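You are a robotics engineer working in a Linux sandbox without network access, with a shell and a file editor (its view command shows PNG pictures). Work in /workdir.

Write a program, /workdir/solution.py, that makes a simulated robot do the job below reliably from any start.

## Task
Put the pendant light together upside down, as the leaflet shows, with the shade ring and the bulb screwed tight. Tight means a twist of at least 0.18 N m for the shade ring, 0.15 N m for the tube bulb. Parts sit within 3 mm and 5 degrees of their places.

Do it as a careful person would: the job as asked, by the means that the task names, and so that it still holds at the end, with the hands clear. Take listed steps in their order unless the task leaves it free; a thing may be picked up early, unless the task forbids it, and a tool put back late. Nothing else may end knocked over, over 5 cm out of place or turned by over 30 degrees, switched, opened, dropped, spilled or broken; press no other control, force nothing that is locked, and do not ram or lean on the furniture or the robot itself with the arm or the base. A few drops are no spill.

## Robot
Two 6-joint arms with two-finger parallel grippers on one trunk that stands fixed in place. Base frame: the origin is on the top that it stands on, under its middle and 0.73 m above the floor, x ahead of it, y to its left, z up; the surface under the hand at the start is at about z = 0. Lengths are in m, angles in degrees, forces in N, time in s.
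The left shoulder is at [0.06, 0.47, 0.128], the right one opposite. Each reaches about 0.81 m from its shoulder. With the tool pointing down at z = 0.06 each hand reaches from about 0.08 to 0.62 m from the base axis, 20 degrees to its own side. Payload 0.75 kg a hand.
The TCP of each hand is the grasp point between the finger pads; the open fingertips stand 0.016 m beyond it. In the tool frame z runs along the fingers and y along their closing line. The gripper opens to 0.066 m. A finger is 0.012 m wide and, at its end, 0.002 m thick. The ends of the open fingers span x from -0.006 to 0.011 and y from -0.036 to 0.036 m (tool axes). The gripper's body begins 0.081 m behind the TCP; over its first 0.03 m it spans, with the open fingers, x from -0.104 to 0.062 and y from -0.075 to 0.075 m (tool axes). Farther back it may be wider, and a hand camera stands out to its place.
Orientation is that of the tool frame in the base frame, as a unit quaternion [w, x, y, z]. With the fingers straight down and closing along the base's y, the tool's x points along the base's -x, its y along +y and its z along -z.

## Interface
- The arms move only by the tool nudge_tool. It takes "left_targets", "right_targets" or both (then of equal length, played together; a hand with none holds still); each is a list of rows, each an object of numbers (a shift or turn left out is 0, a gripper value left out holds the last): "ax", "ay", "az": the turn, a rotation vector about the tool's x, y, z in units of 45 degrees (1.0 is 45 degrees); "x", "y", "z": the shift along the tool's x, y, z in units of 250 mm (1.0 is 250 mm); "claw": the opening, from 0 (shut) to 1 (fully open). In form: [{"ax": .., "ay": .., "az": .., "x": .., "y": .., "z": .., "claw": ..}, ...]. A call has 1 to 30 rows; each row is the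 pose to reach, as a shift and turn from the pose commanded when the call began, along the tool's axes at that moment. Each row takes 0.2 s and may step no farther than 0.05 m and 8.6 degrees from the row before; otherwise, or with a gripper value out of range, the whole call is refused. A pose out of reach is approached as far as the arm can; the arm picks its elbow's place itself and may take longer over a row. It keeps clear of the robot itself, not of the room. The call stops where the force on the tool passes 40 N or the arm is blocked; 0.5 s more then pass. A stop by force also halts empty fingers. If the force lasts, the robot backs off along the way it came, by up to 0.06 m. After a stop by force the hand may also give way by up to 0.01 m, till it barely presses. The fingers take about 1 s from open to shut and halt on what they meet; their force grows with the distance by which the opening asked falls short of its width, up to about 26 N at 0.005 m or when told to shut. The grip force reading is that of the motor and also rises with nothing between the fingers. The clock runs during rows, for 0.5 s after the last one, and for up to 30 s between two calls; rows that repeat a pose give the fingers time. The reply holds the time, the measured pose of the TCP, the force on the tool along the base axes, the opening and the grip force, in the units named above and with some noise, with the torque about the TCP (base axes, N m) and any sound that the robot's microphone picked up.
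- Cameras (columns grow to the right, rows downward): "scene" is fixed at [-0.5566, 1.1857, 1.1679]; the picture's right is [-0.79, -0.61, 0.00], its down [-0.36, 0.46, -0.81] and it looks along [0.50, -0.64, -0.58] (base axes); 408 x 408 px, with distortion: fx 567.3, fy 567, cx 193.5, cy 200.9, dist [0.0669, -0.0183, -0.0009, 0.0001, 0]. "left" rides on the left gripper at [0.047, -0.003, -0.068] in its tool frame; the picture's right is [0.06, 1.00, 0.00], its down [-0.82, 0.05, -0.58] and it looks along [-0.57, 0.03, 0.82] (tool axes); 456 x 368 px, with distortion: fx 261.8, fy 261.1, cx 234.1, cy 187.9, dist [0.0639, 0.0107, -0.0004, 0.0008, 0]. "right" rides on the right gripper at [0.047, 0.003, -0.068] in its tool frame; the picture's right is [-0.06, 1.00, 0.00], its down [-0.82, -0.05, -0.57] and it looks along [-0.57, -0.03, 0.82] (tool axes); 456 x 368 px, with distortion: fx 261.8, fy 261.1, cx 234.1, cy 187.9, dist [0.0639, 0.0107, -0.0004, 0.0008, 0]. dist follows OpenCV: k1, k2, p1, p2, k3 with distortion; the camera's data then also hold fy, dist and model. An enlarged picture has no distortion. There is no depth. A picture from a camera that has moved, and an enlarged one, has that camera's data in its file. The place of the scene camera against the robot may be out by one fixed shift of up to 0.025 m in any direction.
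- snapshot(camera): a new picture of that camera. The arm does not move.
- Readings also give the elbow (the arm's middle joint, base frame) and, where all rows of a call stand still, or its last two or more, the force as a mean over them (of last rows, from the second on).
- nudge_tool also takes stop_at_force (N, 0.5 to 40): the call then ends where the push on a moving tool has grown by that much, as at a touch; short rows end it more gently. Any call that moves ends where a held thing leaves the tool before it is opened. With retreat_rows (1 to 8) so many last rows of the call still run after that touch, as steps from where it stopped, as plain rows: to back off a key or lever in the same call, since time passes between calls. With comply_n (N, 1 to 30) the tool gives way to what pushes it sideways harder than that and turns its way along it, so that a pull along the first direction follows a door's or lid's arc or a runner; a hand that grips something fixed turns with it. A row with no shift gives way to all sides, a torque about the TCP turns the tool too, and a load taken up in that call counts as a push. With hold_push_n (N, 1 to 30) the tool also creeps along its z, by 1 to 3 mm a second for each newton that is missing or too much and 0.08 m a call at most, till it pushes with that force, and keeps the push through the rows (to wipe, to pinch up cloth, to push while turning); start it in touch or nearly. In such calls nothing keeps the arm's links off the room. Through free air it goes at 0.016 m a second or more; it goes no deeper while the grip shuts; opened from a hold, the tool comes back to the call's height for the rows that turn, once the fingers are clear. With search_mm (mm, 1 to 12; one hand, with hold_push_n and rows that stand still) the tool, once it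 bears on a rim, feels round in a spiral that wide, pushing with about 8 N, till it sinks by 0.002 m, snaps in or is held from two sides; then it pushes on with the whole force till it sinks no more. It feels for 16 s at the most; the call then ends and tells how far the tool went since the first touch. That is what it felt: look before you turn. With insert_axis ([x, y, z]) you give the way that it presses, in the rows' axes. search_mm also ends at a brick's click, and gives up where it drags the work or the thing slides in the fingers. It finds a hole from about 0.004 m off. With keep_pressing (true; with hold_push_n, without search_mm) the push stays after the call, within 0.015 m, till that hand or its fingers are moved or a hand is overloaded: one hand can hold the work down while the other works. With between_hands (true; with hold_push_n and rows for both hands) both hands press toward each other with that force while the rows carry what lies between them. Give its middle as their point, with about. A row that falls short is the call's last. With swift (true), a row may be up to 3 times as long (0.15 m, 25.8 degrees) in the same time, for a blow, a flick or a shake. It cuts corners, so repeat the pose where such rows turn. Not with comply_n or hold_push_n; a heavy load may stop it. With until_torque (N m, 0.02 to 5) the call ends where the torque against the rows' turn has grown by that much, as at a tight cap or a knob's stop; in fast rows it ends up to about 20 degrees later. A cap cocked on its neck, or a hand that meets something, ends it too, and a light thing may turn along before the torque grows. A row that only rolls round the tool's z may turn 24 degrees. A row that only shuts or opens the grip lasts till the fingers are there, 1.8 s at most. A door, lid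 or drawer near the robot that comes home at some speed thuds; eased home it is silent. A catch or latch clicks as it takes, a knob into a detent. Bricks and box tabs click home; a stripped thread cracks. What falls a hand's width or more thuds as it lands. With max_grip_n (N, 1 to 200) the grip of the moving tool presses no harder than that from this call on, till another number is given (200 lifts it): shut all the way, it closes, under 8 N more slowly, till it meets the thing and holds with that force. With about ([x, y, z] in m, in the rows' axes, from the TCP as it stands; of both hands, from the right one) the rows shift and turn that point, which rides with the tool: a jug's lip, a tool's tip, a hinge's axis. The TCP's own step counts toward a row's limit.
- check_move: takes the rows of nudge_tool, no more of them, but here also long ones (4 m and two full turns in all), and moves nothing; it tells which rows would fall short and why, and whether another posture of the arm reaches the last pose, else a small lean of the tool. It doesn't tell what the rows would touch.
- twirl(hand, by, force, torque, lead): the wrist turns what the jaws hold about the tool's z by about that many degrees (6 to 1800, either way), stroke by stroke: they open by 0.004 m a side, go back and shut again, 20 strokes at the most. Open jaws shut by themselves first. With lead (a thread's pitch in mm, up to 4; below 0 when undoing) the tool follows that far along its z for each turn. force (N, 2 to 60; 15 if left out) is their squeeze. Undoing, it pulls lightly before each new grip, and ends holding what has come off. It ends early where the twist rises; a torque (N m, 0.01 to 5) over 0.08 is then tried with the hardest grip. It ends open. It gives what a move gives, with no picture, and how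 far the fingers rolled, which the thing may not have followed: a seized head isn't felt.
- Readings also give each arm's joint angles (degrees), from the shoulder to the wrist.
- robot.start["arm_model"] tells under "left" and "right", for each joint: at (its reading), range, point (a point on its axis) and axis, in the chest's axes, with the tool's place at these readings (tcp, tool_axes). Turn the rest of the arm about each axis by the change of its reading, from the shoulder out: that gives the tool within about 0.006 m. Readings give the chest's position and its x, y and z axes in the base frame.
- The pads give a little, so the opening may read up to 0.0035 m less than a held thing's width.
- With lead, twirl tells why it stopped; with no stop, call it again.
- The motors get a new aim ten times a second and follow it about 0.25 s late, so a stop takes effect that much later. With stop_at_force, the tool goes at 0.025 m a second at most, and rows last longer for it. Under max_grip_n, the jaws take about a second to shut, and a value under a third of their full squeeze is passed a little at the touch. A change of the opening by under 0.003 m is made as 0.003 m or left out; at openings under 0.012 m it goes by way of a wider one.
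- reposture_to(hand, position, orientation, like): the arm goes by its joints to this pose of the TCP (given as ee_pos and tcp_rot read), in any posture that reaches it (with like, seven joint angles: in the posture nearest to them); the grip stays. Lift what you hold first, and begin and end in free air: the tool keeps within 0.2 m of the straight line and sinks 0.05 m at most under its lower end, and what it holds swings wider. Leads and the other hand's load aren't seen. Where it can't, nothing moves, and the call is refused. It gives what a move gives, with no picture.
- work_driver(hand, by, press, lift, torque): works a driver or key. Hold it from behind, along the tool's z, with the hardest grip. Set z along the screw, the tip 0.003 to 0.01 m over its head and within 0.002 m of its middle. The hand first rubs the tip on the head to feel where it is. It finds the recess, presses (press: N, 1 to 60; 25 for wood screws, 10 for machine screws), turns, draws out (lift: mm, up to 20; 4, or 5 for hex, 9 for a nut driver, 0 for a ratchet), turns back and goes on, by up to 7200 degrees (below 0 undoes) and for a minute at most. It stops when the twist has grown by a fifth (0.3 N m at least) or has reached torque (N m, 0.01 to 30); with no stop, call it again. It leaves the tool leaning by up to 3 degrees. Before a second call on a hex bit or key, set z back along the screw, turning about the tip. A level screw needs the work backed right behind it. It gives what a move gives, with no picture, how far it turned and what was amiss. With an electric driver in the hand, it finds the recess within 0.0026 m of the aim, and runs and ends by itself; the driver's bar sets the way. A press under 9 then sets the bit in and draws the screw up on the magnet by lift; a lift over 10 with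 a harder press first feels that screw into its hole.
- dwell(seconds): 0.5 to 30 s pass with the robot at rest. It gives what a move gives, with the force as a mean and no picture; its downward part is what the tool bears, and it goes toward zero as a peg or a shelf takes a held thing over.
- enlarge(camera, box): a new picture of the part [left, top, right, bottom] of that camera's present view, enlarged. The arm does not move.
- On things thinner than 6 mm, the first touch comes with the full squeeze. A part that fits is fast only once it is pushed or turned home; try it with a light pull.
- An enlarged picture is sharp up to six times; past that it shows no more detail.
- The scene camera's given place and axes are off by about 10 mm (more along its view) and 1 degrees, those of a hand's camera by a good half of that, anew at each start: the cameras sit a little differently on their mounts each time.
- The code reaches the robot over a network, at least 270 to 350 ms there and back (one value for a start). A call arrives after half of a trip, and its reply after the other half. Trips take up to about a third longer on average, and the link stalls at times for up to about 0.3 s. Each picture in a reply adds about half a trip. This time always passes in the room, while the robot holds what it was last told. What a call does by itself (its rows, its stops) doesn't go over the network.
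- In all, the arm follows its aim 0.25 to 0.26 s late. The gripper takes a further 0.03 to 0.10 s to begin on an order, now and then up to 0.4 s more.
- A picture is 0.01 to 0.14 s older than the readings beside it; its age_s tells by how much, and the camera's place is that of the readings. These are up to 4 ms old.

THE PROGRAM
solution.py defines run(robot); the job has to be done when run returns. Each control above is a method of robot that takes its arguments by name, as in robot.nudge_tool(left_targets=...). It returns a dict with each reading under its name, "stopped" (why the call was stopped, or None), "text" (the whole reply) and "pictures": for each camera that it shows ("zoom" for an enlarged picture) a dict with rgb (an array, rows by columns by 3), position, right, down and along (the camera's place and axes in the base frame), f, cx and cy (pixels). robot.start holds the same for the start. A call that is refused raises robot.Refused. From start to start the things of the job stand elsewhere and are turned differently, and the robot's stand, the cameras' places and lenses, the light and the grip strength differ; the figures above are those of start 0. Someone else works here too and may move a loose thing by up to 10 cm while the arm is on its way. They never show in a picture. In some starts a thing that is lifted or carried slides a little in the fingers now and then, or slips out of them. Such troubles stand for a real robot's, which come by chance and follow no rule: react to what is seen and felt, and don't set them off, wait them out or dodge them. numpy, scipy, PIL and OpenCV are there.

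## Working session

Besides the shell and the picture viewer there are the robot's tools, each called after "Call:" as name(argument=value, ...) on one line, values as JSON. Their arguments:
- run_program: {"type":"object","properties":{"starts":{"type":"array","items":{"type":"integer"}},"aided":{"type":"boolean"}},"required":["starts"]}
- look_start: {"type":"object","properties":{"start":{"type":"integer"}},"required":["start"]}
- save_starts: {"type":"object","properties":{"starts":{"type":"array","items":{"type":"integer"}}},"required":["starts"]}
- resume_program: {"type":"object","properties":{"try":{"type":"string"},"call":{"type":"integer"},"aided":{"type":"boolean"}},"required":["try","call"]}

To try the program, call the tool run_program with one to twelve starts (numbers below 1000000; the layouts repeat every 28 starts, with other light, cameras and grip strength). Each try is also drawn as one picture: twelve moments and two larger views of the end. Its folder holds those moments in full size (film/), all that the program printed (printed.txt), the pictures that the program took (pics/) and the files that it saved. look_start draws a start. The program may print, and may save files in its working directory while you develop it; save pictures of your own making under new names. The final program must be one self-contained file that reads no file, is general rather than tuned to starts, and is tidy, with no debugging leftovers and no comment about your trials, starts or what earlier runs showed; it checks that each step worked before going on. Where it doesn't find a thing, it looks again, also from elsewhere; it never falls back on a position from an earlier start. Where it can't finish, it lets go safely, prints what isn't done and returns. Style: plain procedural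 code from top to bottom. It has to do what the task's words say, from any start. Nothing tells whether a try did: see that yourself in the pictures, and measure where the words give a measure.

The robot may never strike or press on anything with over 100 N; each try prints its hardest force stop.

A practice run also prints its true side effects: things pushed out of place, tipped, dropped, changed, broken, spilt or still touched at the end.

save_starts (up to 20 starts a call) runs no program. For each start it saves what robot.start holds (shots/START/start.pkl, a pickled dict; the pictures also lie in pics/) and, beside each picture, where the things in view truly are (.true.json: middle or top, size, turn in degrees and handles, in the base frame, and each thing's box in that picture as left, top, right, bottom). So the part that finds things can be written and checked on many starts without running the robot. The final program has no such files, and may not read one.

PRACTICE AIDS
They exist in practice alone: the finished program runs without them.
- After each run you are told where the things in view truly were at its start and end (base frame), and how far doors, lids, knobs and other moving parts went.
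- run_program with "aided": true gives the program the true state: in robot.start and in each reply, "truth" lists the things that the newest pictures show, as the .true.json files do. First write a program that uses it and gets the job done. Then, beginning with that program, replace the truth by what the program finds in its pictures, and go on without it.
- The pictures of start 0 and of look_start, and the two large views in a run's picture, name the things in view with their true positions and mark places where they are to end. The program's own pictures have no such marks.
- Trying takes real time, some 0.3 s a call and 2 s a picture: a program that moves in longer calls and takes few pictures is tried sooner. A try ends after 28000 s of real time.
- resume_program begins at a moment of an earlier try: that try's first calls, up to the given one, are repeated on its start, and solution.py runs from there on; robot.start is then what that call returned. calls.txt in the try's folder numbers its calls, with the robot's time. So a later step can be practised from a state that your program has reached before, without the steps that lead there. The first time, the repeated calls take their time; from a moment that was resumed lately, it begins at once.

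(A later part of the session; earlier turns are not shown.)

```bash
cd /workdir && ls && ls src dev && cat src/a_base.py
```

```text
__pycache__
dev
mk.sh
pics
runs
shots
show_truth.py
solution.py
src
start0
dev:
base.py
calib.pkl
calib.py
camerr.py
ck_bulbheld.pkl
ck_bulbin.pkl
ck_bulbtight.pkl
ck_collar.pkl
ck_ringdone.pkl
ck_ringheld.pkl
ck_ringon.pkl
ck_shade.pkl
ck_tight.pkl
ck_washer.pkl
collect.py
exp1.py
exp10.py
exp2.py
exp3.py
exp4.py
exp5.py
exp6.py
exp7.py
exp8.py
exp9.py
fing.py
harness.py
kinfit.py
meas.py
mont.py
motion.py
off.py
plan.py
servo.py
t1.py
t2.py
vis0.py
world.py

src:
a_base.py
b_vision.py
c_find.py
"""Put the pendant light together: collar, shade, washer, shade ring, bulb.

Lengths are in metres, angles in radians unless a name or call says degrees.
A pose is a 4 x 4 matrix. A part's own frame has z along its axis and its origin
in the middle of its lower end.
"""
import itertools

import cv2
import numpy as np
from numpy.linalg import inv, norm
from scipy.ndimage import map_coordinates
from scipy.optimize import least_squares
from scipy.spatial.transform import Rotation

# ---------------------------------------------------------------- the kit

BOARD_TOP = 0.012
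BOARD_HALF = (0.15, 0.31)
PLATE_TOP = 0.032
PLATE_HALF = 0.0597
SOCKET_TOP = 0.142
SHADE_RADIUS = 0.0945
SHADE_HEIGHT = 0.043
BULB_LENGTH = 0.11
BULB_RADIUS = 0.0215


def ring_profile(outer, inner, height, bevel):
    return [(inner + bevel, 0), (outer - bevel, 0), (outer, bevel), (outer, height - bevel),
            (outer - bevel, height), (inner + bevel, height), (inner, height - bevel),
            (inner, bevel), (inner + bevel, 0)]


# Each round part as the (radius, height) corners of its section.
PROFILE = {
    "body": [(0, 0.110), (0.019, 0.110), (0.019, 0.140), (0.0172, SOCKET_TOP), (0, SOCKET_TOP)],
    "collar": ring_profile(0.0265, 0.0195, 0.012, 0.0009),
    "washer": ring_profile(0.027, 0.0193, 0.004, 0.0002),
    "ring": ring_profile(0.0263, 0.0191, 0.014, 0.0009),
    "shade": [(0.0205, 0), (0.048, 0), (0.095, 0.031), (0.095, SHADE_HEIGHT), (0.0935, SHADE_HEIGHT),
              (0.0935, 0.0315), (0.047, 0.0025), (0.0205, 0.0025), (0.0205, 0)],
    "bulb": [(0, 0), (0.005, 0), (0.0132, 0.007), (0.0132, 0.027), (BULB_RADIUS, 0.052),
             (BULB_RADIUS, 0.089), (0.0199, 0.097), (0.0152, 0.104), (0.008, 0.1085), (0, BULB_LENGTH)],
}
HEIGHT = {name: max(z for _, z in corners) for name, corners in PROFILE.items()}
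RADIUS = {name: max(r for r, _ in corners) for name, corners in PROFILE.items()}
COLOUR = {"body": "black", "collar": "gold", "washer": "red", "ring": "black", "bulb": "white"}
# Height of each part's lower end when it is home.
SEAT = {"collar": 0.112, "shade": 0.124, "washer": 0.127, "ring": 0.131, "bulb": 0.121}

# ---------------------------------------------------------------- the robot

HANDS = ("right", "left")
JOINTS = [0, 1, 3, 4, 5, 6]     # of the seven readings, those that move
FINGERTIP = 0.016               # beyond the TCP
FULL_OPENING = 0.066
PLAY = np.radians([0.3, 0.6, 0.3, 0.12, 0.2, 0.3])      # how far friction holds each joint back
SAG = np.radians([0, -0.8, -0.5, 0, 0, 0])              # first guess of what gravity adds
# Likely size of an arm's reading errors: six joint offsets, then the camera's shift and turn.
ERROR_SIZE = np.r_[np.radians([1.2, 0.8, 0.8, 2.5, 2.5, 2.5]), [0.006] * 3, np.radians([0.7] * 3)]

link = {}           # the robot and its newest readings
arms = {}           # per hand: joint model, reading errors, commanded joints
places = {}         # pose of each thing as last seen
sightings = []      # measurements that the calibration rests on
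fitted = []         # parts that are on the body


# ---------------------------------------------------------------- poses

def frame(turn=np.eye(3), place=(0, 0, 0)):
    pose = np.eye(4)
    pose[:3, :3] = turn
    pose[:3, 3] = place
    return pose


def rotation(vector):
    return cv2.Rodrigues(np.asarray(vector, float))[0]


def rotation_vector(turn):
    return Rotation.from_matrix(turn).as_rotvec()


def motion(six):
    return frame(rotation(six[3:6]), six[:3])


def difference(first, second):
    """Shift and turn from one pose to another, along the first one's axes."""
    change = inv(first) @ second
    return np.r_[change[:3, 3], rotation_vector(change[:3, :3])]


def carry(pose, points):
    return np.asarray(points) @ pose[:3, :3].T + pose[:3, 3]


def shifted(pose, shift):
    return frame(pose[:3, :3], pose[:3, 3] + shift)


def spin(degrees):
    return frame(rotation([0, 0, np.radians(degrees)]))


def downward(yaw, lean=0):
    """Tool pointing down, its camera looking along yaw; lean turns it about the closing line."""
    return spin(yaw)[:3, :3] @ np.diag([-1.0, 1, -1]) @ rotation([0, np.radians(lean), 0])


def tilt(pose):
    """Degrees between a pose's z axis and the vertical."""
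    return np.degrees(np.arccos(min(1, abs(pose[2, 2]))))


def middle(name, pose):
    return carry(pose, [0, 0, HEIGHT[name] / 2])


def unit(vectors):
    return vectors / (norm(vectors, axis=-1, keepdims=True) + 1e-12)


# ---------------------------------------------------------------- arm model

def call(control, **arguments):
    reply = getattr(link["robot"], control)(**arguments)
    if "left_ee_pos" in reply:
        link["now"] = reply
    return reply


def reading(hand, name):
    return link["now"][f"{hand}_{name}"]


def forward(hand, angles):
    """The tool's pose at these joint angles, and its Jacobian."""
    arm, pose, axes, points = arms[hand], np.eye(4), [], []
    for axis, point, angle in zip(arm["axis"], arm["point"], angles - arm["at"]):
        axes.append(pose[:3, :3] @ axis)
        points.append(carry(pose, point))
        turn = rotation(axis * angle)
        pose = pose @ frame(turn, point - turn @ point)
    pose = pose @ arm["tool"]
    return pose, np.c_[np.cross(axes, pose[:3, 3] - points), axes].T


def inverse(hand, target, angles):
    """Joint angles for a pose, sought from the given ones, and whether they reach it."""
    for _ in range(40):
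        pose, jacobian = forward(hand, angles)
        miss = np.r_[target[:3, 3] - pose[:3, 3], rotation_vector(target[:3, :3] @ pose[:3, :3].T)]
        if norm(miss) < 2e-5:
            break
        change = jacobian.T @ np.linalg.solve(jacobian @ jacobian.T + 1e-5 * np.eye(6), miss)
        angles = angles + change * min(1, 0.4 / abs(change).max())
    return angles, norm(miss) < 1e-3


def read_pose(hand):
    w, x, y, z = reading(hand, "tcp_rot")
    return frame(Rotation.from_quat([x, y, z, w]).as_matrix(), reading(hand, "ee_pos"))


def read_joints(hand, pose=None):
    """The joint readings, made finer by the pose reading."""
    coarse = np.radians(reading(hand, "joint angles"))[JOINTS]
    return inverse(hand, read_pose(hand) if pose is None else pose, coarse)[0]


def tool_pose(hand):
    """Where the tool truly is."""
    return forward(hand, read_joints(hand) + arms[hand]["error"][:6])[0]


def wrist_offset(hand, pose):
    """From the shoulder to the wrist, with the tool at this pose."""
    return pose[:3, 3] - arms[hand]["hand length"] * pose[:3, 2] - arms[hand]["point"][1]


def posture(hand, target):
    """Joint readings at which the tool truly has this pose; None if that is not well in reach."""
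    arm, wrist = arms[hand], wrist_offset(hand, target)
    if norm(wrist) > arm["reach"]:
        return None
    angles = np.array([np.arctan2(wrist[1], wrist[0]), 0.2, 1.4, 0, 1.2, 0])
    turn = forward(hand, angles)[0][:3, :3]
    turn = rotation(np.cross(turn[:, 2], target[:3, 2])) @ turn
    angles[5] = rotation_vector(turn.T @ target[:3, :3])[2]
    angles, reached = inverse(hand, target, angles)
    angles = (angles - arm["error"][:6] + np.pi) % (2 * np.pi) - np.pi
    low, high = arm["range"].T
    inside = np.all((angles > low + 0.08) & (angles < high - 0.08))
    return angles if reached and inside and angles[4] > 0.25 else None


def picture_pose(picture):
    axes = np.c_[picture["right"], picture["down"], picture["along"]]
    return frame(Rotation.from_matrix(axes).as_matrix(), picture["position"])


def set_up(robot):
    for store in (link, arms, places, sightings, fitted):
        store.clear()
    link.update(robot=robot, now=robot.start)
    chest = np.array(robot.start["chest position"])
    for hand in HANDS:
        model = robot.start["arm_model"][hand]
        point = np.array(model["point"])[JOINTS] + chest
        tool = frame(Rotation.from_matrix(np.array(model["tool_axes"]).T).as_matrix(), model["tcp"] + chest)
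        arms[hand] = {
            "axis": unit(np.array(model["axis"])[JOINTS]), "point": point, "tool": tool,
            "at": np.radians(model["at"])[JOINTS], "range": np.radians(model["range"])[JOINTS],
            "hand length": norm(tool[:3, 3] - point[4]),
            "reach": 0.99 * (norm(point[2] - point[1]) + norm(point[4] - point[2])),
            "mount": inv(read_pose(hand)) @ picture_pose(robot.start["pictures"][hand]),
            "error": np.zeros(12), "sag": SAG.copy(), "holds": None,
        }
        arms[hand]["aim"] = read_joints(hand)


# ---------------------------------------------------------------- moving

def play(hand, path, claw=None, **options):
    """Send commanded poses as rows. Returns why the arm stopped early, or None."""
    arm = arms[hand]
    for first in range(0, len(path), 28):
        start, rows = forward(hand, arm["aim"])[0], []
        for pose in path[first:first + 28]:
            step = difference(start, pose) / np.r_[[0.25] * 3, [np.pi / 4] * 3]
            rows.append(dict(zip(("x", "y", "z", "ax", "ay", "az"), map(float, step))))
            arm["aim"] = inverse(hand, pose, arm["aim"])[0]
        if claw is not None:
            rows[0]["claw"] = claw
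        stopped = call("nudge_tool", **{hand + "_targets": rows}, **options)["stopped"]
        if stopped:
            arm["aim"] = read_joints(hand) + arm["sag"] / 2
            return stopped
    return None


def straight(hand, aim, stride):
    """Commanded poses on a straight line from the present aim to a new one."""
    begin = arms[hand]["aim"]
    start, end = forward(hand, begin)[0][:3, 3], forward(hand, aim)[0][:3, 3]
    count = int(norm(end - start) / stride) + 1
    while True:
        path = [frame(forward(hand, begin + (aim - begin) * part)[0][:3, :3], start + (end - start) * part)
                for part in np.linspace(0, 1, count + 1)]
        turn = np.degrees(max(norm(difference(a, b)[3:]) for a, b in zip(path, path[1:])))
        if turn <= 8:
            return path[1:]
        count = max(count + 1, int(count * turn / 8))


def move(hand, target, claw=None, stride=0.03, **options):
    """Go straight to a true pose, aiming past it by what friction and gravity will take off."""
    arm, goal, before = arms[hand], posture(hand, target), read_joints(hand)
    if goal is None:
        raise RuntimeError(f"the {hand} hand can't reach the place")
    way = np.sign(goal - before) * (abs(goal - before) > np.radians([0.08, 0.15, 0.15, 0.15, 0.15, 0.3]))
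    aim = np.where(way != 0, goal + arm["sag"] + PLAY * way, arm["aim"])
    stopped = play(hand, straight(hand, aim, stride), claw, **options)
    if stopped:
        raise RuntimeError(f"the {hand} hand was {stopped}")
    after = read_joints(hand)
    went = (after - before) * way > np.radians([0.08, 0.25, 0.3, 0.2, 0.35, 0.3])
    trust = np.where(abs(goal - before) > 0.02, 1, 0.6)
    arm["sag"] += went * trust * (aim - after - PLAY * way - arm["sag"])


def trim(hand, place, point=np.zeros(3), tolerance=0.0006):
    """Bring a point that rides with the tool over a place, by small turns of the wrist."""
    arm = arms[hand]
    for _ in range(7):
        angles = read_joints(hand)
        pose, jacobian = forward(hand, angles + arm["error"][:6])
        lever = pose[:3, :3] @ point
        miss = (place - pose[:3, 3] - lever)[:2]
        if norm(miss) < tolerance:
            return
        effect = (jacobian[:3] + np.cross(jacobian[3:].T, lever).T)[:2]
        used = [3, 4] if norm(miss) < 0.004 and abs(np.linalg.det(effect[:, 3:5])) > 0.015 else None
        if used is None:
            change = np.linalg.lstsq(jacobian, np.r_[miss, 0, 0, 0, 0], rcond=1e-2)[0]
        else:
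            change = np.zeros(6)
            change[used] = np.linalg.solve(effect[:, used], miss)
        change[abs(change) * norm(effect, axis=0) < 0.00035] = 0
        turning_back = (arm["aim"] - angles - arm["sag"]) * change < 0
        play(hand, straight(hand, arm["aim"] + change + turning_back * np.sign(change) * PLAY / 2, 0.01))


def set_claw(hand, opening):
    play(hand, [forward(hand, arms[hand]["aim"])[0]], min(1.0, opening / FULL_OPENING))
```

```bash
cd /workdir && cat src/b_vision.py src/c_find.py
```

```text
# ---------------------------------------------------------------- pictures

def sigmoid(x):
    return 1 / (1 + np.exp(-x))


def colour_maps(rgb):
    """For each colour of the kit, how well each pixel matches it."""
    smooth = cv2.GaussianBlur(rgb.astype(np.float32), (0, 0), 0.6)
    logs = np.log(smooth + 12)
    red, yellow, light = logs[..., 0] - logs[..., 1], logs[..., 1] - logs[..., 2], logs.mean(2)
    lively = light + 1.5 * np.maximum(red + yellow, -0.1)
    return {
        "rgb": smooth,
        "gold": sigmoid((yellow - 0.55) * 8) * sigmoid((0.6 - red) * 10),
        "red": sigmoid((red - 0.52) * 10) * sigmoid((0.6 - yellow) * 8),
        "black": sigmoid((np.percentile(lively[:200], 65) - 0.75 - lively) * 5),
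        "white": 0.8 * (light - 2 * abs(red) - 2 * np.maximum(yellow, -0.05)),
    }


def project(view, points):
    """Pixels of points given in the camera's frame."""
    depth = np.maximum(points[:, 2], 1e-3)
    x, y = np.clip(points[:, 0] / depth, -3, 3), np.clip(points[:, 1] / depth, -3, 3)
    k1, k2, p1, p2, _ = view["dist"]
    r2 = np.minimum(x * x + y * y, 2)
    scale = 1 + k1 * r2 + k2 * r2 * r2
    return np.c_[view["f"] * (x * scale + 2 * p1 * x * y + p2 * (r2 + 2 * x * x)) + view["cx"],
                 view["fy"] * (y * scale + 2 * p2 * x * y + p1 * (r2 + 2 * y * y)) + view["cy"]]


def sample(image, pixels, outside=0.0):
    return map_coordinates(image, [pixels[..., 1], pixels[..., 0]], order=1, cval=outside)


def mount(hand, error=None):
    """The camera's true pose in the tool's frame."""
    error = arms[hand]["error"] if error is None else error
    return arms[hand]["mount"] @ motion(error[6:])


def camera_pose(view, error=None):
    error = arms[view["hand"]]["error"] if error is None else error
    return forward(view["hand"], view["joints"] + error[:6])[0] @ mount(view["hand"], error)


def finger_corners(opening, side, back):
    """The corners of a finger's section, this far back from its tip."""
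    inner, outer = opening / 2, opening / 2 + 0.002 + min(0.47 * back, 0.025)
    return [(x, side * y, FINGERTIP - back)
            for x in (0.009 + 0.19 * back, -0.002 - 0.2 * back) for y in (inner, outer)]


def look(hand):
    """Take a picture with a hand's camera and mark what its own fingers hide."""
    view = dict(call("snapshot", camera=hand)["pictures"][hand], hand=hand, opening=reading(hand, "grip_width"))
    view["joints"] = read_joints(hand, picture_pose(view) @ inv(arms[hand]["mount"]))
    view["maps"] = colour_maps(view["rgb"])
    fingers = np.zeros(view["rgb"].shape[:2], np.uint8)
    for side in (-1, 1):
        corners = sum((finger_corners(view["opening"], side, back) for back in np.arange(0, 0.075, 0.01)), [])
        pixels = project(view, carry(inv(mount(hand)), corners))
        cv2.fillConvexPoly(fingers, cv2.convexHull(pixels.astype(np.int32)), 1)
    view["free"] = 1.0 - cv2.dilate(fingers, np.ones((9, 9), np.uint8))
    return view


# ---------------------------------------------------------------- edges of the parts

def first_hit(profile, eye, rays):
    """How far along each ray (in ray lengths) it meets a round part; inf if it doesn't."""
    corners = np.array(profile)
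    (r0, z0), (dr, dz) = corners[:-1].T, np.diff(corners, axis=0).T
    flat = abs(dz) < 1e-6
    with np.errstate(all="ignore"):
        start, growth = r0 + dr / dz * (eye[2] - z0), dr / dz * rays[:, 2:]
        a = (rays[:, :2] ** 2).sum(1)[:, None] - growth ** 2
        b = (rays[:, :2] @ eye[:2])[:, None] - start * growth
        root = np.sqrt(b * b - a * (eye[:2] @ eye[:2] - start ** 2))
        far = np.where(flat, (z0 - eye[2]) / rays[:, 2:], np.stack([(root - b) / a, (-root - b) / a]))
        radius = np.hypot(eye[0] + far * rays[:, :1], eye[1] + far * rays[:, 1:2])
        part = np.where(flat, (radius - r0) / dr, (eye[2] + far * rays[:, 2:] - z0) / dz)
    return np.where((part >= 0) & (part <= 1) & (far > 0), far, np.inf).min((0, 2))


def circle(radius, height, count):
    """Points of a level circle and its direction there."""
    angle = np.arange(count) * 2 * np.pi / count
    cos, sin = np.cos(angle), np.sin(angle)
    return np.c_[radius * cos, radius * sin, np.full(count, height)], np.c_[-sin, cos, 0 * sin]


def outline(profile, eye):
    """Points on a round part's outline as seen from the eye, with outward normals."""
    pieces = []
    for (r0, z0), (r1, z1) in zip(profile, profile[1:]):
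        if r0 > 0:
            pieces.append(circle(r0, z0, 48))
        if abs(z1 - z0) > 0.001:
            slope = (r1 - r0) / (z1 - z0)
            cos = (r0 + slope * (eye[2] - z0)) / max(np.hypot(*eye[:2]), 1e-6)
            if abs(cos) < 1:
                count = int(abs(z1 - z0) / 0.003) + 1
                heights = z0 + (z1 - z0) * (np.arange(count) + 0.5) / count
                radii = r0 + slope * (heights - z0)
                for angle in np.arctan2(eye[1], eye[0]) + np.array([1, -1]) * np.arccos(cos):
                    out = np.array([np.cos(angle), np.sin(angle)])
                    pieces.append((np.c_[radii[:, None] * out, heights], np.tile([*slope * out, 1], (count, 1))))
    points, along = map(np.vstack, zip(*pieces))
    normals = unit(np.cross(along, points - eye))
    ahead, behind = (np.isfinite(first_hit(profile, eye, points + gap * normals - eye)) for gap in (1e-4, -1e-4))
    normals[ahead] *= -1
    return points[ahead != behind], normals[ahead != behind]


def facing(points, along, eye, outward):
    """Edge points with their normals across the line of sight, on the outward side."""
    normals = unit(np.cross(along, points - eye))
    return points, normals * np.sign((normals * outward).sum(-1))[:, None]


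def body_edges(eye):
    points, normals = outline(PROFILE["body"], eye)
    upper = points[:, 2] > 0.113
    edges = [(points[upper], normals[upper], "black")]
    for out in np.array([(1, 0, 0), (0, 1, 0), (-1, 0, 0), (0, -1, 0)]):
        if eye @ out < PLATE_HALF:
            along = np.cross([0, 0, 1], out)
            points = PLATE_HALF * (out + np.linspace(-0.9, 0.9, 14)[:, None] * along) + [0, 0, PLATE_TOP]
            stem = [(0, PLATE_TOP), (0.012, PLATE_TOP), (0.028, 0.09), (0.028, 0.145), (0, 0.145)]
            points = points[first_hit(stem, eye, points - eye) > 1]
            edges.append((*facing(points, along, eye, out), "gold"))
    return edges


def shade_edges(eye):
    edges = []
    for radius, height, count, side in ((0.0935, SHADE_HEIGHT, 96, 1), (0.0205, 0.0025, 40, -1)):
        points, along = circle(radius, height, count)
        seen = first_hit(PROFILE["shade"], eye, points - eye) > 0.97
        edges.append((*facing(points[seen], along[seen], eye, side * points[seen] * [1, 1, 0]), "white"))
    return edges


def finger_edges(eye, opening):
    """The upper, end and inner edge of both fingers."""
    edges = []
    for side in (-1, 1):
        upper = np.array([0.009, side * opening / 2, FINGERTIP])
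        lower = np.array([-0.0017, side * opening / 2, FINGERTIP])
        for start, along, outward in ((upper, np.array([0.18, side * 0.47, -1]) * 0.025, (1, 0, 0)),
                                      (upper, lower - upper, (0, -side, 0)),
                                      (lower, np.array([-0.16, 0, -1]) * 0.03, (0, -side, 0))):
            points = start + np.linspace(0.12, 0.88, 14)[:, None] * along
            edges.append((*facing(points, along, eye, np.array(outward)), "black"))
    return edges


def visible_edges(view, name, pose, blockers):
    """Edges of a thing at a pose (camera frame) that are in the picture and not hidden."""
    eye = inv(pose)[:3, 3]
    if name == "fingers":
        return finger_edges(eye, view["opening"])
    if name == "body":
        edges = body_edges(eye)
    elif name == "shade":
        edges = shade_edges(eye)
    else:
        edges = [(*outline(PROFILE[name], eye), COLOUR[name])]
    visible = []
    for points, normals, colour in edges:
        seen = sample(view["free"], project(view, carry(pose, points))) > 0.9
        for other, other_pose in blockers:
            there = inv(other_pose) @ pose
            source = carry(there, eye)
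            for gap in (-0.0015, 0.0015):
                seen &= first_hit(PROFILE[other], source, carry(there, points + gap * normals) - source) > 0.98
        visible.append((points[seen], normals[seen], colour))
    return visible


def find_edges(view, colour, points, normals, span):
    """Along each normal (camera frame), the pixel where the colour ends, and how clearly."""
    pixels = project(view, points)
    across = unit(project(view, points + 1e-4 * normals) - pixels)
    steps = np.arange(-span - 2, span + 2.01, 0.5)
    line = pixels[:, None] + steps[:, None] * across[:, None]
    match = sample(view["maps"][colour], line, np.nan)
    fall, steps, rows = np.nan_to_num(match[:, :-6] - match[:, 6:]), steps[3:-3], np.arange(len(points))
    best = np.argmax(fall * (1 - 0.3 * (steps / (span + 1)) ** 2), 1)
    strength = fall[rows, best]
    rgb = np.stack([sample(view["maps"]["rgb"][..., channel], line) for channel in range(3)], -1)
    change = norm(rgb[:, 2:-4] - rgb[:, 4:-2], axis=2)
    best = np.argmax(np.where(abs(np.arange(len(steps)) - best[:, None]) <= 3, change, -1), 1)
    best = np.clip(best, 1, len(steps) - 2)
    before, peak, after = (change[rows, best + k] for k in (-1, 0, 1))
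    offset = steps[best] + 0.5 * np.clip(0.5 * (before - after) / np.minimum(before - 2 * peak + after, -1e-6), -1, 1)
    return pixels + offset[:, None] * across, across, np.clip(strength / 0.3, 0, 1) * (strength > 0.1)


def fit(view, name, guess, doubt, span, blockers=()):
    """Fit a thing's edges to a picture from a guessed pose (camera frame).

    doubt is the likely error of the guess along the thing's own axes, span how far (m) to seek.
    Gives the pose, the weight matrix of that measurement, and the count and share of edges that agree.
    """
    # The seventh unknown is how far (pixels) blur and shadow move all edges outward.
    change, prior = np.zeros(7), np.diag(1 / np.square([*doubt, 0.3]))
    reach = np.clip(view["f"] * span / norm(carry(guess, [0, 0, HEIGHT.get(name, 0)])), 3, 30)
    for pixel_span in np.geomspace(reach, 2, 5):
        pose, found = guess @ motion(change), []
        for points, normals, colour in visible_edges(view, name, pose, blockers):
            if len(points):
                found.append((points, *find_edges(view, colour, carry(pose, points),
                                                  normals @ pose[:3, :3].T, pixel_span)))
        if not found:
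            return {"pose": guess, "count": 0, "share": 0}
        points, pixels, across, clear = map(np.concatenate, zip(*found))
        for _ in range(5):
            misses = [((project(view, carry(guess @ motion(change + nudge), points)) - pixels) * across).sum(1)
                      for nudge in 1e-5 * np.eye(7, k=-1)]
            miss = misses[0] + change[6]
            slope = np.c_[(np.array(misses[1:]) - misses[0]).T / 1e-5, np.ones(len(miss))]
            weight = clear / (1 + (miss / (pixel_span / 3.5)) ** 2) / (pixel_span / 2) ** 2
            weights = slope.T @ (slope * weight[:, None])
            change -= np.linalg.solve(weights + prior, slope.T @ (weight * miss) + prior @ change)
    agree = (abs(miss) < 1.2) & (clear > 0.4)
    weights = weights[:6, :6] - np.outer(weights[6, :6], weights[6, :6]) / (weights[6, 6] + prior[6, 6])
    return {"pose": guess @ motion(change), "weights": weights, "count": agree.sum(), "share": agree.mean(),'bias':change[6]}


def doubt(sideways, upward, tilt_degrees, spin_degrees=0.01):
    return np.r_[sideways, sideways, upward, np.radians([tilt_degrees, tilt_degrees, spin_degrees])]


# ---------------------------------------------------------------- calibration

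def note(view, name, result):
    """Keep a measurement of the fingers or of a thing at rest for the calibration."""
    floor = doubt(0.0002, 0.0003, 0.15, 0.15) if name == "fingers" else doubt(0.0006, 0.0006, 0.2, 0.2)
    spread = inv(result["weights"] + 1e-3 * np.eye(6)) + np.diag(floor ** 2)
    sightings.append({"hand": view["hand"], "joints": view["joints"], "name": name, "pose": result["pose"],
                      "scale": np.linalg.cholesky(inv(spread)).T})


def calibrate():
    """Find the joint offsets and camera places that best explain all sightings."""
    names = sorted({seen["name"] for seen in sightings} - {"fingers"})

    def unpack(values):
        errors = dict(zip(HANDS, values[:24].reshape(2, 12) * ERROR_SIZE))
        slides = values[24:].reshape(-1, 3) * [0.02, 0.02, 0.2]
        return errors, {name: shifted(places[name], [x, y, 0]) @ spin(np.degrees(turn))
                        for name, (x, y, turn) in zip(names, slides)}

    def misfit(values):
        errors, poses = unpack(values)
        parts = [values]
        for seen in sightings:
            error = errors[seen["hand"]]
            if seen["name"] == "fingers":
                expected = inv(mount(seen["hand"], error))
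            else:
                expected = inv(camera_pose(seen, error)) @ poses[seen["name"]]
            miss = seen["scale"] @ difference(seen["pose"], expected)
            parts.append(miss / (1 + miss @ miss / 25) ** 0.35)
        return np.concatenate(parts)

    start = np.r_[np.concatenate([arms[hand]["error"] / ERROR_SIZE for hand in HANDS]), np.zeros(3 * len(names))]
    errors, poses = unpack(least_squares(misfit, start, ftol=1e-4, max_nfev=25).x)
    places.update(poses)
    for hand in HANDS:
        arms[hand]["error"] = errors[hand]


def sight_fingers(view):
    """Measure where the camera sits, from the edges of the fingers in its picture."""
    guess = inv(mount(view["hand"]))
    edges = finger_edges(inv(guess)[:3, 3], view["opening"])
    points, normals = (np.vstack([edge[k] for edge in edges]) for k in (0, 1))

    def contrast(pose):
        inside, outside = (sample(view["maps"]["black"], project(view, carry(pose, points + gap * normals)))
                           for gap in (-0.0012, 0.0012))
        return (inside - outside).sum()

    steps = np.arange(-0.015, 0.0151, 0.0015)
    guess = max((shifted(guess, shift) for shift in itertools.product(steps, steps, steps[::2])), key=contrast)
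    result = fit(view, "fingers", guess, doubt(0.004, 0.004, 1, 1), 0.003)
    if result["share"] > 0.5:
        note(view, "fingers", result)
    return result["share"] > 0.5


# ---------------------------------------------------------------- finding things

CELL = 0.0025
GRID = np.stack(np.meshgrid(np.arange(0.0, 0.66, CELL), np.arange(-0.62, 0.56, CELL), indexing="ij"), -1)


def stencil(name, heading):
    """Seen from above and turned by heading: the cells that a thing covers and those around it."""
    span = np.arange(-48, 49) * CELL if name == "shade" else np.arange(-32, 33) * CELL
    x, y = np.meshgrid(span, span, indexing="ij")
    along, across = np.moveaxis(np.stack([x, y], -1) @ spin(heading)[:2, :2], -1, 0)
    radius = np.hypot(x, y)
    if name == "body":
        edge = np.maximum(abs(along), abs(across))
        return edge < 0.055, (edge > 0.065) & (edge < 0.078)
    if name == "shade":
        return (radius > 0.03) & (radius < 0.085), (radius > 0.1) & (radius < 0.115)
    if name == "bulb":
        glass = np.hypot(along - np.clip(along, -0.003, 0.034), across)
        neck = (along > -0.05) & (along < 0) & (abs(across) < np.maximum(0.011, 0.019 + 0.3 * along))
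        inside = (glass < 0.019) | neck
        near, far = (cv2.dilate(inside.astype(np.uint8), cv2.getStructuringElement(cv2.MORPH_ELLIPSE, (k, k))) > 0
                     for k in (5, 11))
        return inside, far & ~near
    return (radius > 0.019) & (radius < 0.027), (radius < 0.011) | (radius > 0.033) & (radius < 0.038)


def lying_pose(name, place, heading):
    """A thing as it would lie with its middle over this place."""
    if name == "bulb":
        turn = spin(heading)[:3, :3] @ rotation([0, np.pi / 2, 0])
        return frame(turn, [*place, 0.029] - turn[:, 2] * BULB_LENGTH / 2)
    level = {"body": 0, "washer": 0.02}.get(name, BOARD_TOP)
    return frame(spin(heading)[:3, :3], [*place, level])


def guesses(view, name):
    """Likely poses of a thing, from the picture laid flat on the bench."""
    level = {"body": PLATE_TOP, "shade": 0.045, "bulb": 0.03}.get(name, 0.022)
    points = np.c_[GRID.reshape(-1, 2), np.full(GRID[..., 0].size, level)]
    in_camera = carry(inv(camera_pose(view)), points)
    pixels = project(view, in_camera)
    shown = (sample(view["free"], pixels) * (in_camera[:, 2] > 0.02)).reshape(GRID.shape[:2]).astype(np.float32)
    colour = {"body": "gold", "shade": "white"}.get(name) or COLOUR[name]
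    match = shown * sample(view["maps"][colour], pixels).reshape(shown.shape)
    headings = {"body": range(-45, 45, 9), "bulb": range(0, 360, 12)}.get(name, [0])
    scores = []
    for heading in headings:
        means = []
        for cells in stencil(name, heading):
            kernel = (cells / cells.sum()).astype(np.float32)
            share = cv2.filter2D(shown, -1, kernel, borderType=cv2.BORDER_CONSTANT)
            total = cv2.filter2D(match, -1, kernel, borderType=cv2.BORDER_CONSTANT)
            means.append(np.where(share > 0.65, total / np.maximum(share, 0.1), np.nan))
        scores.append(np.nan_to_num(means[0] - means[1]))
    best, which = np.max(scores, 0), np.argmax(scores, 0)
    poses = []
    while len(poses) < 3 and best.max() > 0.2:
        cell = np.unravel_index(best.argmax(), best.shape)
        poses.append(lying_pose(name, GRID[cell], headings[which[cell]]))
        best[norm(GRID - GRID[cell], axis=2) < max(0.035, RADIUS[name])] = 0
    return poses


def measure(view, name, guess, doubt_of_guess, span, blockers=()):
    """Fit a thing near a guessed pose (base frame); the result's "world" is where it is. None if it isn't."""
    camera = camera_pose(view)
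    result = fit(view, name, inv(camera) @ guess, doubt_of_guess, span,
                 [(other, inv(camera) @ pose) for other, pose in blockers])
    result["world"] = camera @ result["pose"]
    return result if result["share"] > 0.55 and result["count"] >= 25 else None


def find(view, name):
    """Seek a thing that lies on the bench anywhere in a picture."""
    found = []
    for guess in guesses(view, name):
        rough = doubt(0.012, 0.012, 4, 5) if name in ("body", "shade") else doubt(0.008, 0.008, 10)
        result = measure(view, name, guess, rough, 0.012 if name in ("body", "shade") else 0.007)
        if result and abs(middle(name, result["world"])[2] - middle(name, guess)[2]) < 0.035:
            found.append(result)
    return max(found, key=lambda result: result["share"], default=None)
```

```bash
cd /workdir && cat mk.sh dev/harness.py dev/collect.py dev/off.py dev/t1.py dev/t2.py dev/mont.py
```

```text
#!/bin/bash
# mk.sh "<files>" [try call]
cd /workdir
{ cat $1; if [ -n "$2" ]; then echo "_RESUME=('$2',$3)"; else echo "_RESUME=None"; fi; cat dev/harness.py; } > solution.py
python3 -m py_compile solution.py


# ======== dev harness (not part of the final program)
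import pickle as _pk, os as _os, traceback as _tb
np.set_printoptions(precision=2, suppress=True, linewidth=200)
_LOG = []
_NAMES = {'collar': 'brass collar', 'shade': 'enamel shade', 'washer': 'fibre washer', 'ring': 'shade ring', 'bulb': 'tube bulb', 'body': 'pendant body'}
class _Rec:
    def __init__(s, robot, old=None, upto=0):
        s.robot = robot; s.old = old; s.upto = upto
        s.start = old[0][2] if old else robot.start
        s.Refused = getattr(robot, 'Refused', ValueError)
        _LOG.clear(); _LOG.append(('start', {}, dict(s.start)))
    def __getattr__(s, name):
        def f(**k):
            i = len(_LOG)
            if i <= s.upto:
                if i >= len(s.old): raise SystemExit('end of log')
                if s.old[i][0] != name: raise SystemExit('replay differs at %d: %s vs %s' % (i, s.old[i][0], name))
                r = s.old[i][2]
            else: r = getattr(s.robot, name)(**k)
            _LOG.append((name, k, dict(r))); return r
        return f
def truth(name):
    for e in _LOG[::-1]:
        for t in e[2].get('truth', []):
            if t['name'] == _NAMES.get(name, name): return t
_run = run
def run(robot):
    old = _pk.load(open('/workdir/runs/%s/log.pkl' % _RESUME[0], 'rb')) if _RESUME else None
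    try: _run(_Rec(robot, old, _RESUME[1] if _RESUME else 0))
    finally: _pk.dump(_LOG, open('log.pkl', 'wb'))


def run(robot):
    set_up(robot)
    Z=.3
    move('right',frame(downward(90),[.3,-.45,Z]));move('left',frame(downward(-90),[.27,.43,Z]))
    for h,s,ys in(('right',1,(-.45,-.29,-.15)),('left',-1,(.43,.28,.15))):
        for i,y in enumerate(ys):
            move(h,frame(downward(90*s),[.28,y,Z]));look(h)
            if i==0:
                set_claw(h,.025);look(h);set_claw(h,1)
        b=np.array(truth('body')['centre'])
        move(h,frame(downward(40*s,-10),[b[0]-.07,b[1]-s*.08,.24]));look(h)
        if h=='right':
            for n in('collar','ring','bulb'):
                c=np.array(truth(n)['centre']) if truth(n) else None
                if c is not None and c[1]<.0:
                    d=c-arms[h]['point'][1];yaw=np.degrees(np.arctan2(d[1],d[0]));R=downward(yaw);p=c+R[:,0]*.02
                    if posture(h,frame(R,[*p[:2],.19])) is not None:move(h,frame(R,[*p[:2],.19]));look(h)
        move(h,frame(downward(90*s),[.28,ys[0],Z]))
import sys,glob,pickle,time
for f in('a_base','b_vision','c_find'):exec(open('/workdir/src/%s.py'%f).read())
np.set_printoptions(precision=1,suppress=True,linewidth=220)
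NM={'collar':'brass collar','shade':'enamel shade','washer':'fibre washer','ring':'shade ring','bulb':'tube bulb','body':'pendant body'}
def load(run):
    L=pickle.load(open('/workdir/runs/%s/log.pkl'%run,'rb'));tr={}
    for e in L:
        for t in e[2].get('truth',[]):tr.setdefault(t['name'],t)
    class R:
        start=L[0][2]
        def snapshot(s,camera):return s.cur
    r=R();set_up(r);snaps=[]
    for e in L:
        if 'left_ee_pos' in e[2]:now=e[2]
        if e[0]=='snapshot':snaps.append((e[1]['camera'],now,e[2]))
    def get(i):
        h,link['now'],r.cur=snaps[i];return look(h)
    return get,len(snaps),{k:tr.get(v) for k,v in NM.items()}
def overlay(view,items,scale=2):
    im=cv2.resize(view['rgb'][...,::-1],None,fx=scale,fy=scale,interpolation=cv2.INTER_CUBIC)
    for name,pose in items:
        for p,n,c in visible_edges(view,name,pose,()):
            for x,y in project(view,carry(pose,p)):
                if abs(x)<2000 and abs(y)<2000:cv2.circle(im,(int(((x+.5)*scale-.5)*16),int(((y+.5)*scale-.5)*16)),12,(255,0,255),-1,cv2.LINE_AA,4)
    return im
exec(open('/workdir/dev/off.py').read())
for run in sorted(glob.glob('/workdir/runs/023*'))[:int(sys.argv[1])]:
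    run=run.split('/')[-1];get,n,tr=load(run);t0=time.time();s=''
    for i in range(n):
        v=get(i);h=v['hand']
        if sum(x['hand']==h and x['name']=='fingers' for x in sightings)<2:
            ok=sight_fingers(v);s+=' F%d'%ok;calibrate();v=get(i)
        s+=' |'
        for name in('body','shade'):
            r=find(v,name)
            if r:
                w=r['world'];s+=' %s%d'%(name[0],r['share']*100)
                if name not in places: places[name]=lying_pose(name,w[:2,3],np.degrees(np.arctan2(w[1,0],w[0,0])))
                r=measure(v,name,frame(places[name][:3,:3],w[:3,3]),doubt(.01,.01,4,3 if name=='body' else .01),.008)
                if r:note(v,name,r)
        calibrate()
    print(run,round(time.time()-t0),s)
    for h in HANDS:e=arms[h]['error'];print('   ',h,np.degrees(e[:6]),e[6:9]*1000,np.degrees(e[9:]))
    print('    err',*[(places[k][:2,3]-tr[k]['centre'][:2])*1000 for k in places])
    out=[]
    for x in sightings:
        ex=inv(mount(x['hand'])) if x['name']=='fingers' else inv(camera_pose(x))@places[x['name']]
        out.append('%s%.1f'%(x['name'][0],norm(x['scale']@difference(x['pose'],ex))))
    print('    chi',*out)
    keep=pickle.dumps((arms,places));b=np.r_[tr['body']['centre'][:2],.16];Q={h:posture(h,frame(downward(60 if h=='right' else -60),b+[-.03,-.03 if h=='right' else .03,0])) for h in HANDS};F0={h:forward(h,Q[h]+arms[h]['error'][:6])[0] for h in HANDS};P0=places['body'].copy()
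    for k in places:places[k][:2,3]=tr[k]['centre'][:2]
    src=open('/workdir/src/b_vision.py').read();exec(src[src.index('def calibrate'):src.index('def sight_f')].replace('def calibrate','def cal2').replace('[0.02, 0.02, 0.2]','[0.0004,0.0004,0.2]'));cal2()
    print('    anchored chi',*['%s%.1f'%(x['name'][0],norm(x['scale']@difference(x['pose'],inv(camera_pose(x))@places[x['name']]))) for x in sightings if x['name']!='fingers'])
    for h in HANDS:
        e=arms[h]['error'];d=difference(inv(P0)@F0[h],inv(places['body'])@forward(h,Q[h]+e[:6])[0]);print('   ',h,np.degrees(e[:6]),'tool diff',d[:3]*1000,np.degrees(d[3:]))
    a,p=pickle.loads(keep);arms.update(a);places.update(p)
    pickle.dump((arms,places,sightings),open('/workdir/runs/%s/cal.pkl'%run,'wb'))
exec(open('/workdir/dev/off.py').read())
run=sys.argv[1];get,n,tr=load(run);a,p,s=pickle.load(open('/workdir/runs/%s/cal.pkl'%run,'rb'));arms.update(a);places.update(p)
ims=[]
for i in map(int,sys.argv[2:]):
    v=get(i);C=inv(camera_pose(v))
    ims.append(overlay(v,[(k,C@places[k]) for k in places]+[('fingers',inv(mount(v['hand'])))],3)[:750,100:1200])
cv2.imwrite('/workdir/pics/m.png',np.hstack(ims))
for x in s:
    if x['name']!='fingers':
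        w=camera_pose(x)@x['pose'];d=difference(places[x['name']],w);print(x['hand'],x['name'],d[:3]*1000,np.degrees(d[3:]),'range %.2f'%norm(x['pose'][:3,3]))
import sys,glob,cv2,numpy as np
def mont(ims,out,cols=4,scale=1.0,labels=None):
    H=max(i.shape[0] for i in ims);W=max(i.shape[1] for i in ims)
    H=int(H*scale);W=int(W*scale)
    o=[]
    for k,i in enumerate(ims):
        s=min(H/i.shape[0],W/i.shape[1])
        j=cv2.resize(i,None,fx=s,fy=s,interpolation=cv2.INTER_AREA if s<1 else cv2.INTER_CUBIC)
        c=np.zeros((H,W,3),np.uint8);c[:j.shape[0],:j.shape[1]]=j[:H,:W]
        cv2.putText(c,str(labels[k] if labels else k),(3,14),0,.45,(0,255,255),1);o.append(c)
    while len(o)%cols:o.append(np.zeros((H,W,3),np.uint8))
    cv2.imwrite(out,np.vstack([np.hstack(o[r:r+cols]) for r in range(0,len(o),cols)]))
if __name__=='__main__':
    cols=int(sys.argv[1]);scale=float(sys.argv[2]);fs=sys.argv[3:]
    mont([cv2.imread(f) for f in fs],'/workdir/pics/m.png',cols,scale,[f.split('/')[-1][:-4] for f in fs])
```

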